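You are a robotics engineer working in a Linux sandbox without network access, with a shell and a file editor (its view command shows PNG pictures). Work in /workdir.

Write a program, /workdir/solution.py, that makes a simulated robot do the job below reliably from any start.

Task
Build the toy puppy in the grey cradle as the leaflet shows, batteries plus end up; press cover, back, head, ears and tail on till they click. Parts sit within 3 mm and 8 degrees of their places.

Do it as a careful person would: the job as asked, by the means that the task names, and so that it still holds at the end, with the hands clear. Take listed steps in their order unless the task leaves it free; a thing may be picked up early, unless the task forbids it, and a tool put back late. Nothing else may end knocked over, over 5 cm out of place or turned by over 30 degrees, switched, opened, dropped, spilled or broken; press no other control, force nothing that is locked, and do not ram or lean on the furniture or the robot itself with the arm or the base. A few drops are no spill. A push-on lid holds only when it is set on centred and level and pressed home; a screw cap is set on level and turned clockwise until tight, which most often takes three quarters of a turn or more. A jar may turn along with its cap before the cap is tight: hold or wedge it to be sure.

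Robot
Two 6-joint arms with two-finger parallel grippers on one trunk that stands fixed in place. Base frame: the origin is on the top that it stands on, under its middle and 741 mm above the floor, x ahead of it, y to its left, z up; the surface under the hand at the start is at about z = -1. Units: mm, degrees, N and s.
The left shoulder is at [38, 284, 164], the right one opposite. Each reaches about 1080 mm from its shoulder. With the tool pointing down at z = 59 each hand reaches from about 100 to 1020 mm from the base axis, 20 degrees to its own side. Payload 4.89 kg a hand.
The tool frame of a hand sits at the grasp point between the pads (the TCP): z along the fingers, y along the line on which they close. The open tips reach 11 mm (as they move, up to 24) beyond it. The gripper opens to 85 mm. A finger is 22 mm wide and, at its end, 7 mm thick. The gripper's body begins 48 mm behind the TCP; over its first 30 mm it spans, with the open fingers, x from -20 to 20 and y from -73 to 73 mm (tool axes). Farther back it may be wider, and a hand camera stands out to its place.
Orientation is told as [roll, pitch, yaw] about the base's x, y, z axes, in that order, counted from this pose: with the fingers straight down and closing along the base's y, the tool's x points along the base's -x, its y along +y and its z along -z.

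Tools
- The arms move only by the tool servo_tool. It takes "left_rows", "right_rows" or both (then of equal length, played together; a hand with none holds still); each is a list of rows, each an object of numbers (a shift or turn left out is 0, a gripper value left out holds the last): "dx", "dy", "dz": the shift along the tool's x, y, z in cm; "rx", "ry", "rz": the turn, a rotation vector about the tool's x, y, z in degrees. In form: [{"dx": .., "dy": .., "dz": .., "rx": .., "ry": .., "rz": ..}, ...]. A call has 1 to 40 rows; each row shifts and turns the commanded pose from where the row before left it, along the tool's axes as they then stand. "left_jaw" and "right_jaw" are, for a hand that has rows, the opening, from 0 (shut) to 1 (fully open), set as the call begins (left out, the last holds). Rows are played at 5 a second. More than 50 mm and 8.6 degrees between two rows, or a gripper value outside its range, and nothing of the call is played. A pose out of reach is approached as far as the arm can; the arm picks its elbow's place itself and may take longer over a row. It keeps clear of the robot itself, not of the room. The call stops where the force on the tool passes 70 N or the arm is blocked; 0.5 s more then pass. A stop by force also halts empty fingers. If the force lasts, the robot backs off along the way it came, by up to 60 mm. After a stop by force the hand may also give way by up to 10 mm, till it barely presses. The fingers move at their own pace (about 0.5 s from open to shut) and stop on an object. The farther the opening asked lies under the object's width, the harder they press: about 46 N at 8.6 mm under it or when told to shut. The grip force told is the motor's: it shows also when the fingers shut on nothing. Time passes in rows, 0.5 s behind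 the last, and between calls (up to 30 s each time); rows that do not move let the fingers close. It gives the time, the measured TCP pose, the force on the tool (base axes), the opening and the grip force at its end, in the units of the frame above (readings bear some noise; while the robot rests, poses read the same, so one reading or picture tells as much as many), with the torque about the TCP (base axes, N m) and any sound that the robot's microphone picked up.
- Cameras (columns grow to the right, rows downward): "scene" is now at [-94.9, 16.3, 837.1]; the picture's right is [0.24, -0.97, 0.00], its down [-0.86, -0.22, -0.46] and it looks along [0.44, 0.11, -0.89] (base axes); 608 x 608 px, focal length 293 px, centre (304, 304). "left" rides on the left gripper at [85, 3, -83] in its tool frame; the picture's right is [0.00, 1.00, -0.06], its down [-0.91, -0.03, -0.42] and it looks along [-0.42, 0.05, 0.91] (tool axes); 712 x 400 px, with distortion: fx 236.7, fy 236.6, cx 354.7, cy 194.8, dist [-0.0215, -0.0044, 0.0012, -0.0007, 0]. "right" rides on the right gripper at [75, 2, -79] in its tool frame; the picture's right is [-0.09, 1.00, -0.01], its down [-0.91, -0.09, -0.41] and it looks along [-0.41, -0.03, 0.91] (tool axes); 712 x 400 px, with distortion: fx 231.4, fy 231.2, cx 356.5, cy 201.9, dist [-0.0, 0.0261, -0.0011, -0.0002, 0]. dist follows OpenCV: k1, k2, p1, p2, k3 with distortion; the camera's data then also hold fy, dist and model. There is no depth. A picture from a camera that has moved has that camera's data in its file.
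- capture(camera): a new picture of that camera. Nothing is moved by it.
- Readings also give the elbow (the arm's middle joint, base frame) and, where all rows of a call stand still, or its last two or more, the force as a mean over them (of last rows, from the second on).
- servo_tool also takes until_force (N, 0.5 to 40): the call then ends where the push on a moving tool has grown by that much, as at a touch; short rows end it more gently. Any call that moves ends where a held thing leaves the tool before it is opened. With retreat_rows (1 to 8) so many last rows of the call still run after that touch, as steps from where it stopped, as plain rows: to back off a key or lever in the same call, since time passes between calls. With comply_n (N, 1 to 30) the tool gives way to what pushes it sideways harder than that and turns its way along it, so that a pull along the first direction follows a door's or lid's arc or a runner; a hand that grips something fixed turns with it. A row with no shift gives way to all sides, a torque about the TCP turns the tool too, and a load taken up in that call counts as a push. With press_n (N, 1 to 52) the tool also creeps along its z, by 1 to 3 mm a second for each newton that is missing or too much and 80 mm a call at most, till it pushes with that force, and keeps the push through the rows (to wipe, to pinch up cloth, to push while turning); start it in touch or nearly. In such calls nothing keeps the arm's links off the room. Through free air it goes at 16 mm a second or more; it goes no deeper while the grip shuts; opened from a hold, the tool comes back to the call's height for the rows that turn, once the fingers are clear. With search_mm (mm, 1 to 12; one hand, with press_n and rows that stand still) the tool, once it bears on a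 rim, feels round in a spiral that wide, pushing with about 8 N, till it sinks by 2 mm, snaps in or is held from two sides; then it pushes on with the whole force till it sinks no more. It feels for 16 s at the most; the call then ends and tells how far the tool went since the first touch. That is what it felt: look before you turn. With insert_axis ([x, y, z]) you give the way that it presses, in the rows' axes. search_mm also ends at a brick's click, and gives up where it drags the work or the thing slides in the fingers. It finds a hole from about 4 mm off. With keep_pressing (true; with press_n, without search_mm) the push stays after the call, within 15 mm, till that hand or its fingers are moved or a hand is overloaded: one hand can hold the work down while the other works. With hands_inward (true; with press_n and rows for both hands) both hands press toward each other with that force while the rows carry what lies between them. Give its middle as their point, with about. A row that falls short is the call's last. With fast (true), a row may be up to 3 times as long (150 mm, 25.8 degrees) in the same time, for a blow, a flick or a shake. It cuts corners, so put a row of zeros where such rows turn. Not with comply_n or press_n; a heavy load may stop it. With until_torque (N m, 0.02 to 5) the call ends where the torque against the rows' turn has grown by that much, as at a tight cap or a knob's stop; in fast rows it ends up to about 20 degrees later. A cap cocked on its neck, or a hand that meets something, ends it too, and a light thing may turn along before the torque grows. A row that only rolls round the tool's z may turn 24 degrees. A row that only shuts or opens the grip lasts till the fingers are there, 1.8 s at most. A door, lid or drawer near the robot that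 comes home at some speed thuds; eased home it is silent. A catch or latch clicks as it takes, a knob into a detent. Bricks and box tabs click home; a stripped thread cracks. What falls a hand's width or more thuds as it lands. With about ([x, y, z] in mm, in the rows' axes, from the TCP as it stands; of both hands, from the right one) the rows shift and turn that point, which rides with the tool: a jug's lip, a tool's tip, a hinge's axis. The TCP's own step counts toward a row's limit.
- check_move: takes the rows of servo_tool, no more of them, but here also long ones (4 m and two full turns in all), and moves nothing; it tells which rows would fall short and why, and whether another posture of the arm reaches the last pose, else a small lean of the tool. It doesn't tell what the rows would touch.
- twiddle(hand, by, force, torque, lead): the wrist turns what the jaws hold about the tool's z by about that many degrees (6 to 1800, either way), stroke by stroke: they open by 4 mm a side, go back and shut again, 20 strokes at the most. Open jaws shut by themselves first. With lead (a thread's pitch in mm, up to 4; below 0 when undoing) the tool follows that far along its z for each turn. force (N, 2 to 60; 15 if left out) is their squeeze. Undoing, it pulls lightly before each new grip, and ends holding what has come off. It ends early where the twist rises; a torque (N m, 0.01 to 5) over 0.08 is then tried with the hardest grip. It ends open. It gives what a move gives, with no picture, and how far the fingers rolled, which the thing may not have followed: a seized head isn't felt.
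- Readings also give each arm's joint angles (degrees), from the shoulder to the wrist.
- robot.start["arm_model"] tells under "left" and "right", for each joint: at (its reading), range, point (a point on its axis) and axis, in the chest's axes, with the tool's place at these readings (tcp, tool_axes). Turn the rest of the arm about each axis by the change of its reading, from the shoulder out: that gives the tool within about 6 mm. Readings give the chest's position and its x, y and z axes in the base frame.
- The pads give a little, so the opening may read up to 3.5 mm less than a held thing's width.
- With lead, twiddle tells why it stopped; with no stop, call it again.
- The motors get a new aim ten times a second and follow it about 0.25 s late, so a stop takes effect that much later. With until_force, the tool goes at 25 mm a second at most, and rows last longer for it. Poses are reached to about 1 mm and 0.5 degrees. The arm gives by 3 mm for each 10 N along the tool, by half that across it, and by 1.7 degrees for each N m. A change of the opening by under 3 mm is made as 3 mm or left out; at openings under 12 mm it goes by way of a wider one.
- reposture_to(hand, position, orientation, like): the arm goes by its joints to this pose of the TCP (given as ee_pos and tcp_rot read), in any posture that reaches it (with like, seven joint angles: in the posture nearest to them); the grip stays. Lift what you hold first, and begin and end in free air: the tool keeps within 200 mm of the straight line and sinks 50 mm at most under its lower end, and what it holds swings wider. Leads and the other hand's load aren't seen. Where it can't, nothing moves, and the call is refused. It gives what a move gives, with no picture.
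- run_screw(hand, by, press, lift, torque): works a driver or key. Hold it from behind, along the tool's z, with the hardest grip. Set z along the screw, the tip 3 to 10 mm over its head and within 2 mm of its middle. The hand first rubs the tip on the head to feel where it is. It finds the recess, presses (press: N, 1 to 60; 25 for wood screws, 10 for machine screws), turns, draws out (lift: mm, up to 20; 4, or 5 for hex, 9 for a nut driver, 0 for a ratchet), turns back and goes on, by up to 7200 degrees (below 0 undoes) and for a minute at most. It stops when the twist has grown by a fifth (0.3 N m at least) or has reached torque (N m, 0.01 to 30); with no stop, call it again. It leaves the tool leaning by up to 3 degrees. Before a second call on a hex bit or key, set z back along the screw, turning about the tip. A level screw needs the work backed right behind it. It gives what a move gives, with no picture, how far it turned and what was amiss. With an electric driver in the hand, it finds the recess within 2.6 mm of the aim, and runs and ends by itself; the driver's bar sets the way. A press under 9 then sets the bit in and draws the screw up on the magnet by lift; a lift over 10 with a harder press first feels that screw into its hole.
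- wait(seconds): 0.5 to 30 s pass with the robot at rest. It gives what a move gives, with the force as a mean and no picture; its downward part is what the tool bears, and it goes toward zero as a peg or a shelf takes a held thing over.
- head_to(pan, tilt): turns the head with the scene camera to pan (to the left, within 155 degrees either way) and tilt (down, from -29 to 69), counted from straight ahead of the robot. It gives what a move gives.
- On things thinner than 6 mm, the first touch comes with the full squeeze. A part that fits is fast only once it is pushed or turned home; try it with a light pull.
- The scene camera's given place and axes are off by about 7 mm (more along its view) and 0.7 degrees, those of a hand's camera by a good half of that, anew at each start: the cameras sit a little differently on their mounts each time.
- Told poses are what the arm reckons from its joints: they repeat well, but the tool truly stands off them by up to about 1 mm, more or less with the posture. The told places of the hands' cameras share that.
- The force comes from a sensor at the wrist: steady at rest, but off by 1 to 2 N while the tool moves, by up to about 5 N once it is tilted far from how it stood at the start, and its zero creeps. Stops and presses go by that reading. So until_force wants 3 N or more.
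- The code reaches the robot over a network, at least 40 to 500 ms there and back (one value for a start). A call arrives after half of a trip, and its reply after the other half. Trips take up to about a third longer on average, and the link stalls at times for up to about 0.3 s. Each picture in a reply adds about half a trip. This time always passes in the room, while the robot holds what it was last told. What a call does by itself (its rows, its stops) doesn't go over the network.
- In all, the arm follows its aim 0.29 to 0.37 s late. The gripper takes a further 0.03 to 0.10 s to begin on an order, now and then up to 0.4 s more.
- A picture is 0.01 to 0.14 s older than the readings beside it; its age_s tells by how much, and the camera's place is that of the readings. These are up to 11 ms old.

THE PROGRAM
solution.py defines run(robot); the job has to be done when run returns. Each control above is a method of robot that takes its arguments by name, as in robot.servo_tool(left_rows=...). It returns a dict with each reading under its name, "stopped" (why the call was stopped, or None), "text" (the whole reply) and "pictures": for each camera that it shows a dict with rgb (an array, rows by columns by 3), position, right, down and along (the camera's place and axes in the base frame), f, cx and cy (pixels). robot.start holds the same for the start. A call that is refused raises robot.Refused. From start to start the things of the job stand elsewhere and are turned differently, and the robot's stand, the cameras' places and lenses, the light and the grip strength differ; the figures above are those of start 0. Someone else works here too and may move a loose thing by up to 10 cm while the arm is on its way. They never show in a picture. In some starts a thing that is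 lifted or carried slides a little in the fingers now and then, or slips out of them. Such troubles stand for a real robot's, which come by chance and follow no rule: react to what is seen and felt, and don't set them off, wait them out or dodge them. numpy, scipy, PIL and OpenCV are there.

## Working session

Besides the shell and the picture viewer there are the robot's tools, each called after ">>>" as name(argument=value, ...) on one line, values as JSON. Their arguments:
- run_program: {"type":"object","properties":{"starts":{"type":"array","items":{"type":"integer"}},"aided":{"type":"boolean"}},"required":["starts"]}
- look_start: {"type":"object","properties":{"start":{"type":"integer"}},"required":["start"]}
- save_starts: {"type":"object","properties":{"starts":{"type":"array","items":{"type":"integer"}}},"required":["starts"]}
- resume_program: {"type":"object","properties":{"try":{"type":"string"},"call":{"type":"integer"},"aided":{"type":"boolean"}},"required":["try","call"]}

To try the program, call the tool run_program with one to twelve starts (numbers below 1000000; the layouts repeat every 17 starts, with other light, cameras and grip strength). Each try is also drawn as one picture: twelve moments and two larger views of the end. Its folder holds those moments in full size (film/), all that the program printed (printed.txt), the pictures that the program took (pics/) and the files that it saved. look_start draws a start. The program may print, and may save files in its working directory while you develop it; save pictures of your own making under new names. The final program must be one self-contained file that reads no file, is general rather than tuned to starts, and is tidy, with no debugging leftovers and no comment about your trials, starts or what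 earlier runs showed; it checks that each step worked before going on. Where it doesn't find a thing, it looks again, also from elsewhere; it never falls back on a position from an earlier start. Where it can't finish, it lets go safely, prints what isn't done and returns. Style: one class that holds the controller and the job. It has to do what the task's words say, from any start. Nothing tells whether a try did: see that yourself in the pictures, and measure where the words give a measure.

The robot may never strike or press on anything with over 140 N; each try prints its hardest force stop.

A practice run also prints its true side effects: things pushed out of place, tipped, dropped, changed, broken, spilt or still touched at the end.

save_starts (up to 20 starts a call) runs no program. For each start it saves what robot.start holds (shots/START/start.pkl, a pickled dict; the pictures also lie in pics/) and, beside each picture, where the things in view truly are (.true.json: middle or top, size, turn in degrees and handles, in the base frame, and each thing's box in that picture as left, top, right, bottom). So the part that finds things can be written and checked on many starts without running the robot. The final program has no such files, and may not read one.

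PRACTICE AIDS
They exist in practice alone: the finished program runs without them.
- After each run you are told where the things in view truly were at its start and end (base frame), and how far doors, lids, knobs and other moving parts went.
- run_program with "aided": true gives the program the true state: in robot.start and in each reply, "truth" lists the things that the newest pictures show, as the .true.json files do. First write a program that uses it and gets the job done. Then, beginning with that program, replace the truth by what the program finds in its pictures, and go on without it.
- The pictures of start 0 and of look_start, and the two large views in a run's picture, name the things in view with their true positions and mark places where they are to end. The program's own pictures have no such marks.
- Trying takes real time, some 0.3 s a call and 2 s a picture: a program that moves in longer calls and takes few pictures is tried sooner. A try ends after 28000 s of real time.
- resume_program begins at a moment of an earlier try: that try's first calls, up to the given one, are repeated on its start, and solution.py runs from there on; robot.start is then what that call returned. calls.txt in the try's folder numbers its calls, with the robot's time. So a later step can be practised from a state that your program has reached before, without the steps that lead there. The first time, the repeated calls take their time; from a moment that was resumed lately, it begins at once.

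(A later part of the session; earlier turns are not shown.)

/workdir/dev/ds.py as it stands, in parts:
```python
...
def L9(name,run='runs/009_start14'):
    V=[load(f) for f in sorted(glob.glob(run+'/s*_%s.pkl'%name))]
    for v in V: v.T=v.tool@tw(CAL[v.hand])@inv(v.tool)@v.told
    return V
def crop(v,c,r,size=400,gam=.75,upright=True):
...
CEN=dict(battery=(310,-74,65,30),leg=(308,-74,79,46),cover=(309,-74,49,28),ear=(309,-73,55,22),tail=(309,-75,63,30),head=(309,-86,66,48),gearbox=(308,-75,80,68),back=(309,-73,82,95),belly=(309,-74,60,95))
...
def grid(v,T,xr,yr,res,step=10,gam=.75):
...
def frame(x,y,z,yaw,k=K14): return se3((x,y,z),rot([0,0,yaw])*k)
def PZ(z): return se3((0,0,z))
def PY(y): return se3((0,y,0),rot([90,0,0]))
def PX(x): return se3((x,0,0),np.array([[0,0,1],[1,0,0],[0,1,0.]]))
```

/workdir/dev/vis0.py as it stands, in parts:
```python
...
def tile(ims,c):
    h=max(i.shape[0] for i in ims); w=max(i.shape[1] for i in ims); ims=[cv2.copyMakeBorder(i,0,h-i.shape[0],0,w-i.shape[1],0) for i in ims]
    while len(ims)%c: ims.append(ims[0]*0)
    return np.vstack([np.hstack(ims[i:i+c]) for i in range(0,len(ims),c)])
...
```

View /workdir/v/a.png

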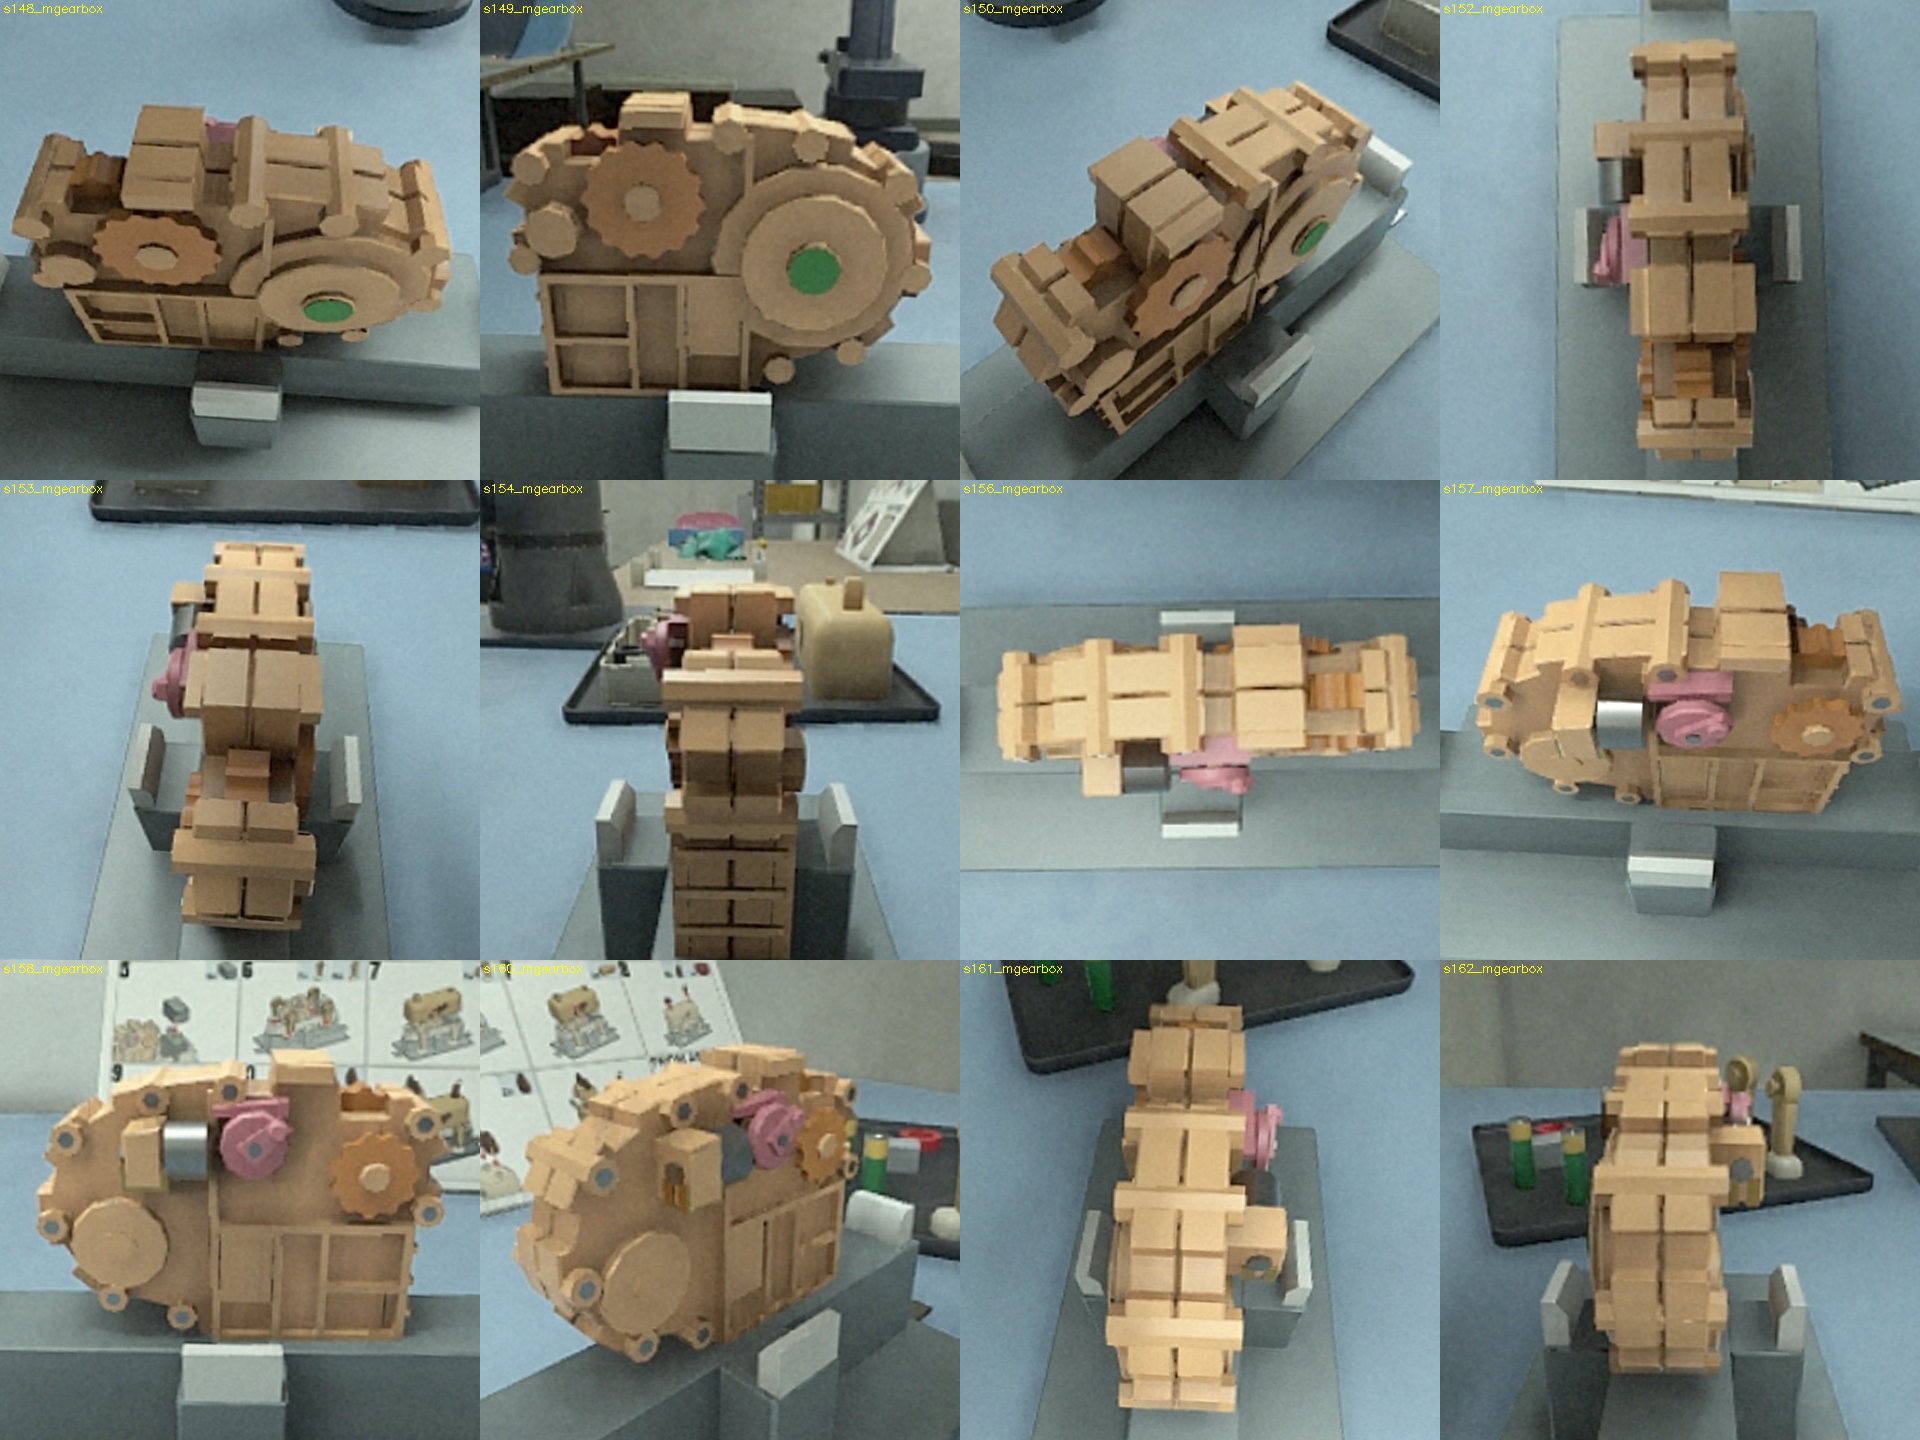

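View /workdir/v/b.png

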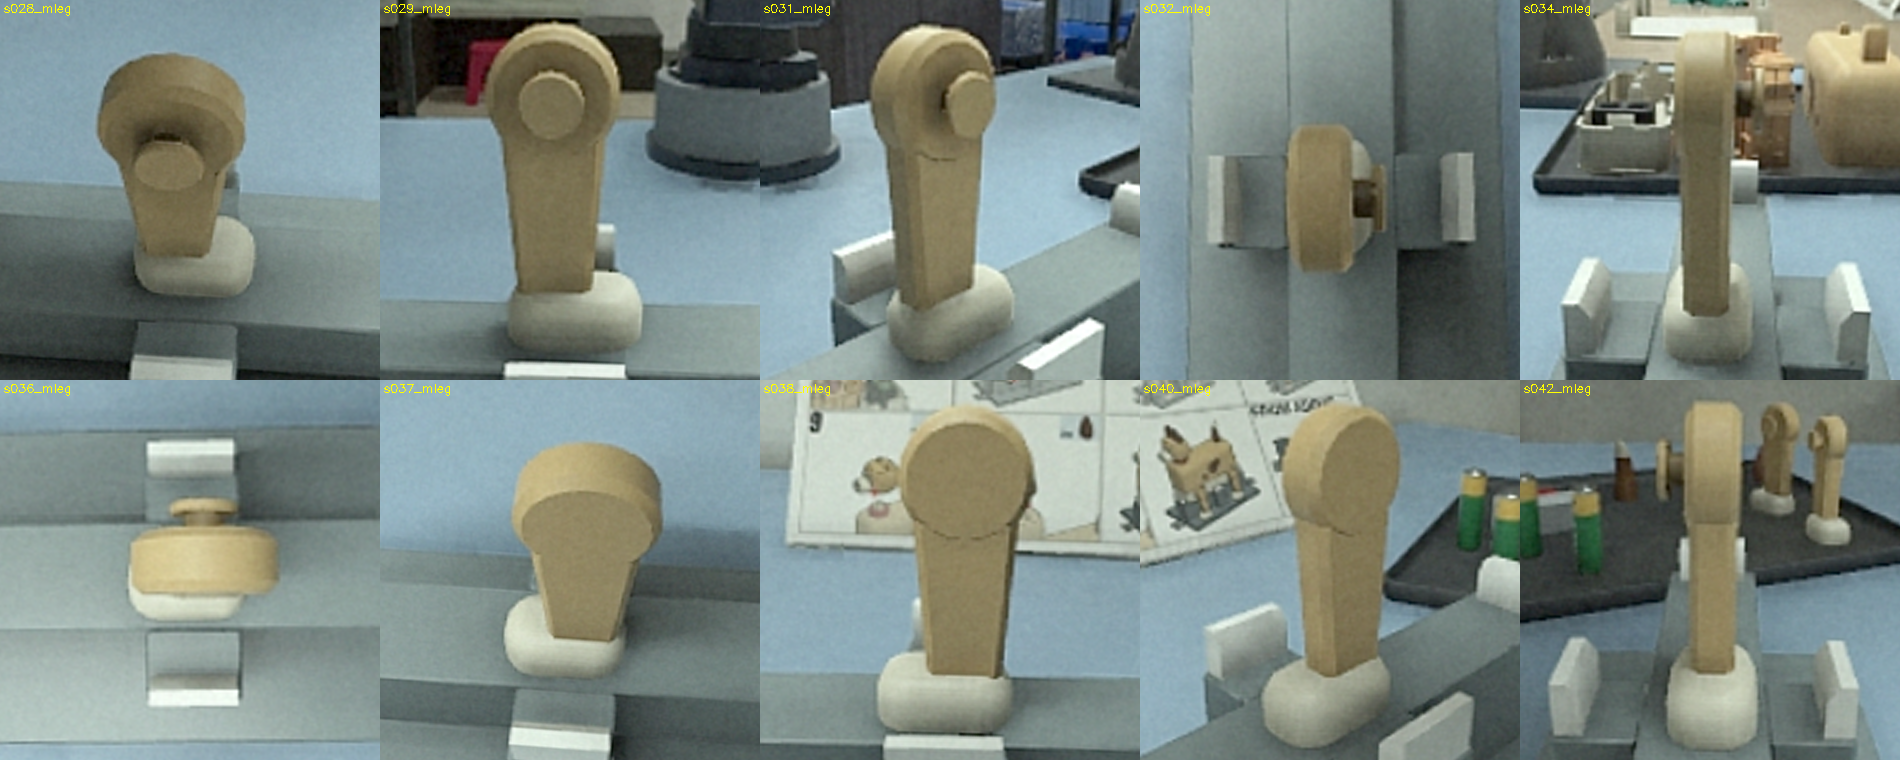

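```bash
cd /workdir && cat > /tmp/a.py <<'E'
import sys; sys.path.insert(0,'dev')
from ds import *
ims=[]
for n,idx in (('head',(1,4,6,8,11,14)),('tail',(1,4,6,8,11,14)),('ear',(1,4,6,8,11,14)),('cover',(1,4,11)),('battery',(1,4,11)),('back',(0,1,6,8,11,14))):
    V=L9('m'+n); c=CEN[n]; ims+=[crop(V[i],c[:3],c[3]*(1.2 if n=='back' else 1),320)[0] for i in idx]
cv2.imwrite('v/a.png',tile(ims,6))
E
python3 /tmp/a.py
```

```text
(no output)
```

View /workdir/v/a.png

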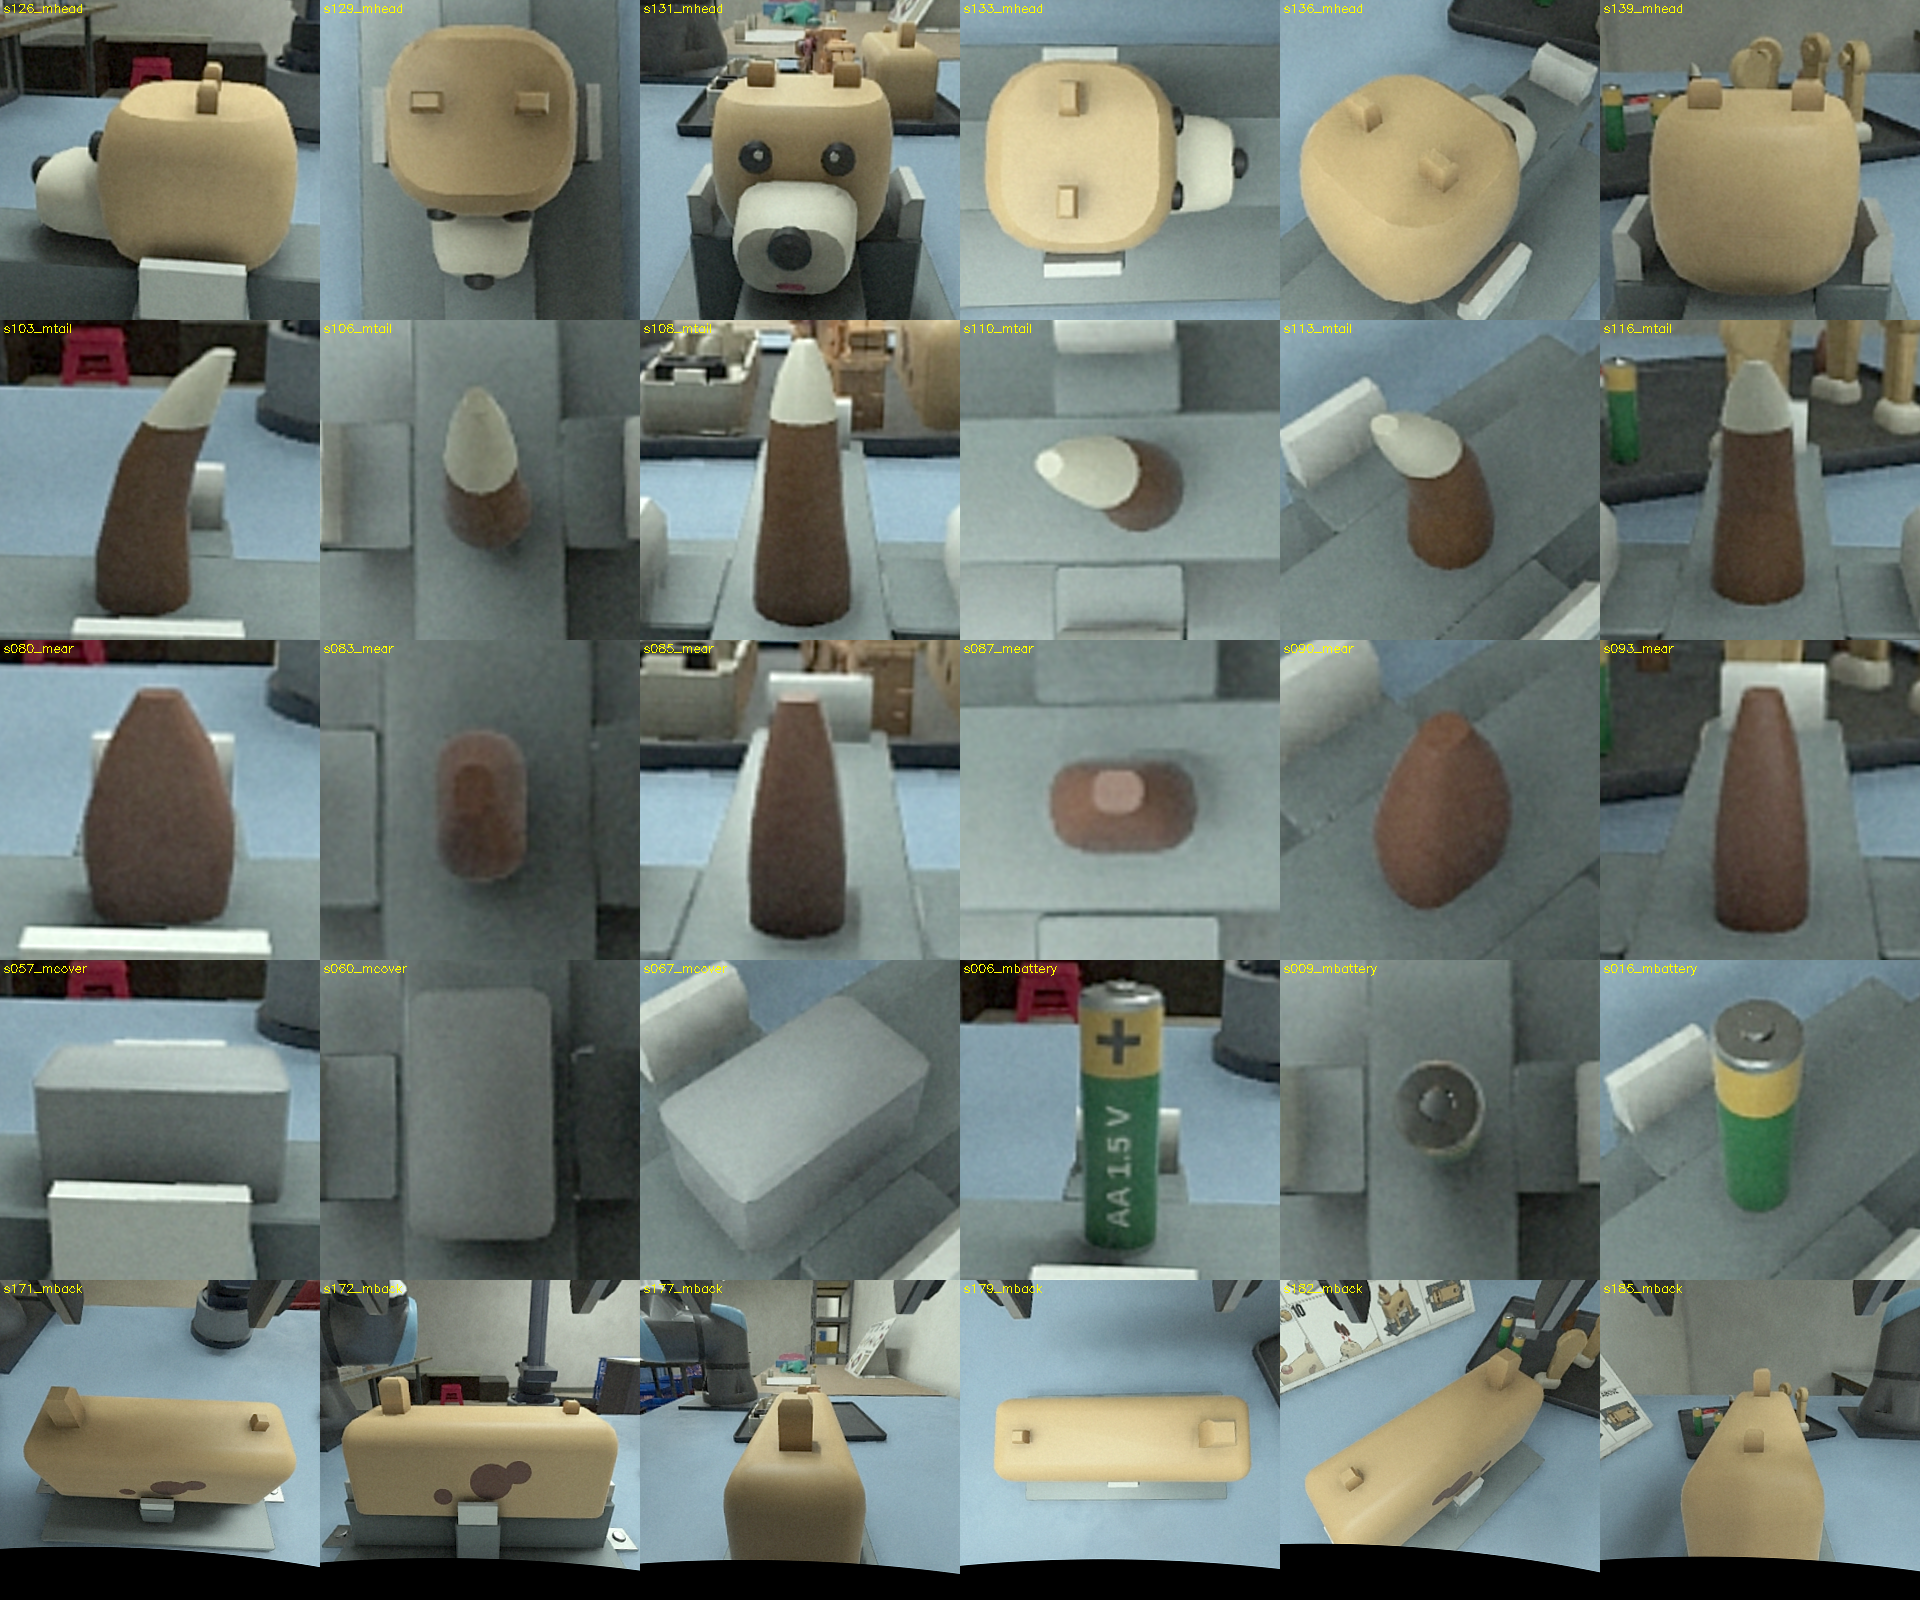

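```bash
cd /workdir && cat > /tmp/a.py <<'E'
import sys; sys.path.insert(0,'dev')
from ds import *
V=L9('mgearbox'); T=frame(312.8,-74.5,38.6,95.6)
ims=[grid(V[10],T@PY(14),(-62,62),(-5,88),.135),grid(V[1],T@PY(-14),(-62,62),(-5,88),.135),grid(V[8],T@PZ(76),(-62,62),(-25,35),.135),grid(V[10],T@PY(24),(-62,62),(28,88),.135)]
cv2.imwrite('v/a.png',tile(ims,2)[:1140])
ims=[]
V=L9('mleg'); T=frame(306,-74,38.6,95)
ims+=[grid(V[10],T@PY(5),(-25,30),(-5,85),.2),grid(V[1],T@PY(-5),(-25,30),(-5,85),.2),grid(V[14],T@PX(0),(-25,30),(-5,85),.2)]
V=L9('mhead'); T=frame(308.5,-74.5,38.6,-87)
ims+=[grid(V[10],T@PY(0),(-35,58),(-5,85),.2),grid(V[6],T@PX(26),(-35,35),(-5,85),.2)]
r1=np.hstack(ims); ims=[grid(V[8],T@PZ(52),(-35,58),(-45,45),.2)]
V=L9('mtail'); T=frame(309.3,-78.5,38.6,-85)
ims+=[grid(V[10],T@PY(0),(-25,15),(-5,52.6),.128,5)[:450]]
V=L9('mear'); T=frame(309,-73,38.6,4)
ims+=[grid(V[10],T@PX(0),(-15,15),(-5,40),.1,5),grid(V[6],T@PY(0),(-15,15),(-5,40),.1,5)]
V=L9('mbattery'); T=frame(310,-74,38.6,4)
ims+=[grid(V[10],T@PX(0),(-15,15),(-5,58),.14,5)[:450]]
r2=np.hstack(ims)
V=L9('mback'); T=frame(309.3,-73.5,38.6,-86)
r3=np.hstack([grid(V[10],T@PY(0),(-92,92),(0,90),.2),grid(V[1],T@PY(29),(-92,92),(0,90),.2)])
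cv2.imwrite('v/b.png',tile([r1,r2,r3],1))
E
python3 /tmp/a.py
```

```text
(no output)
```

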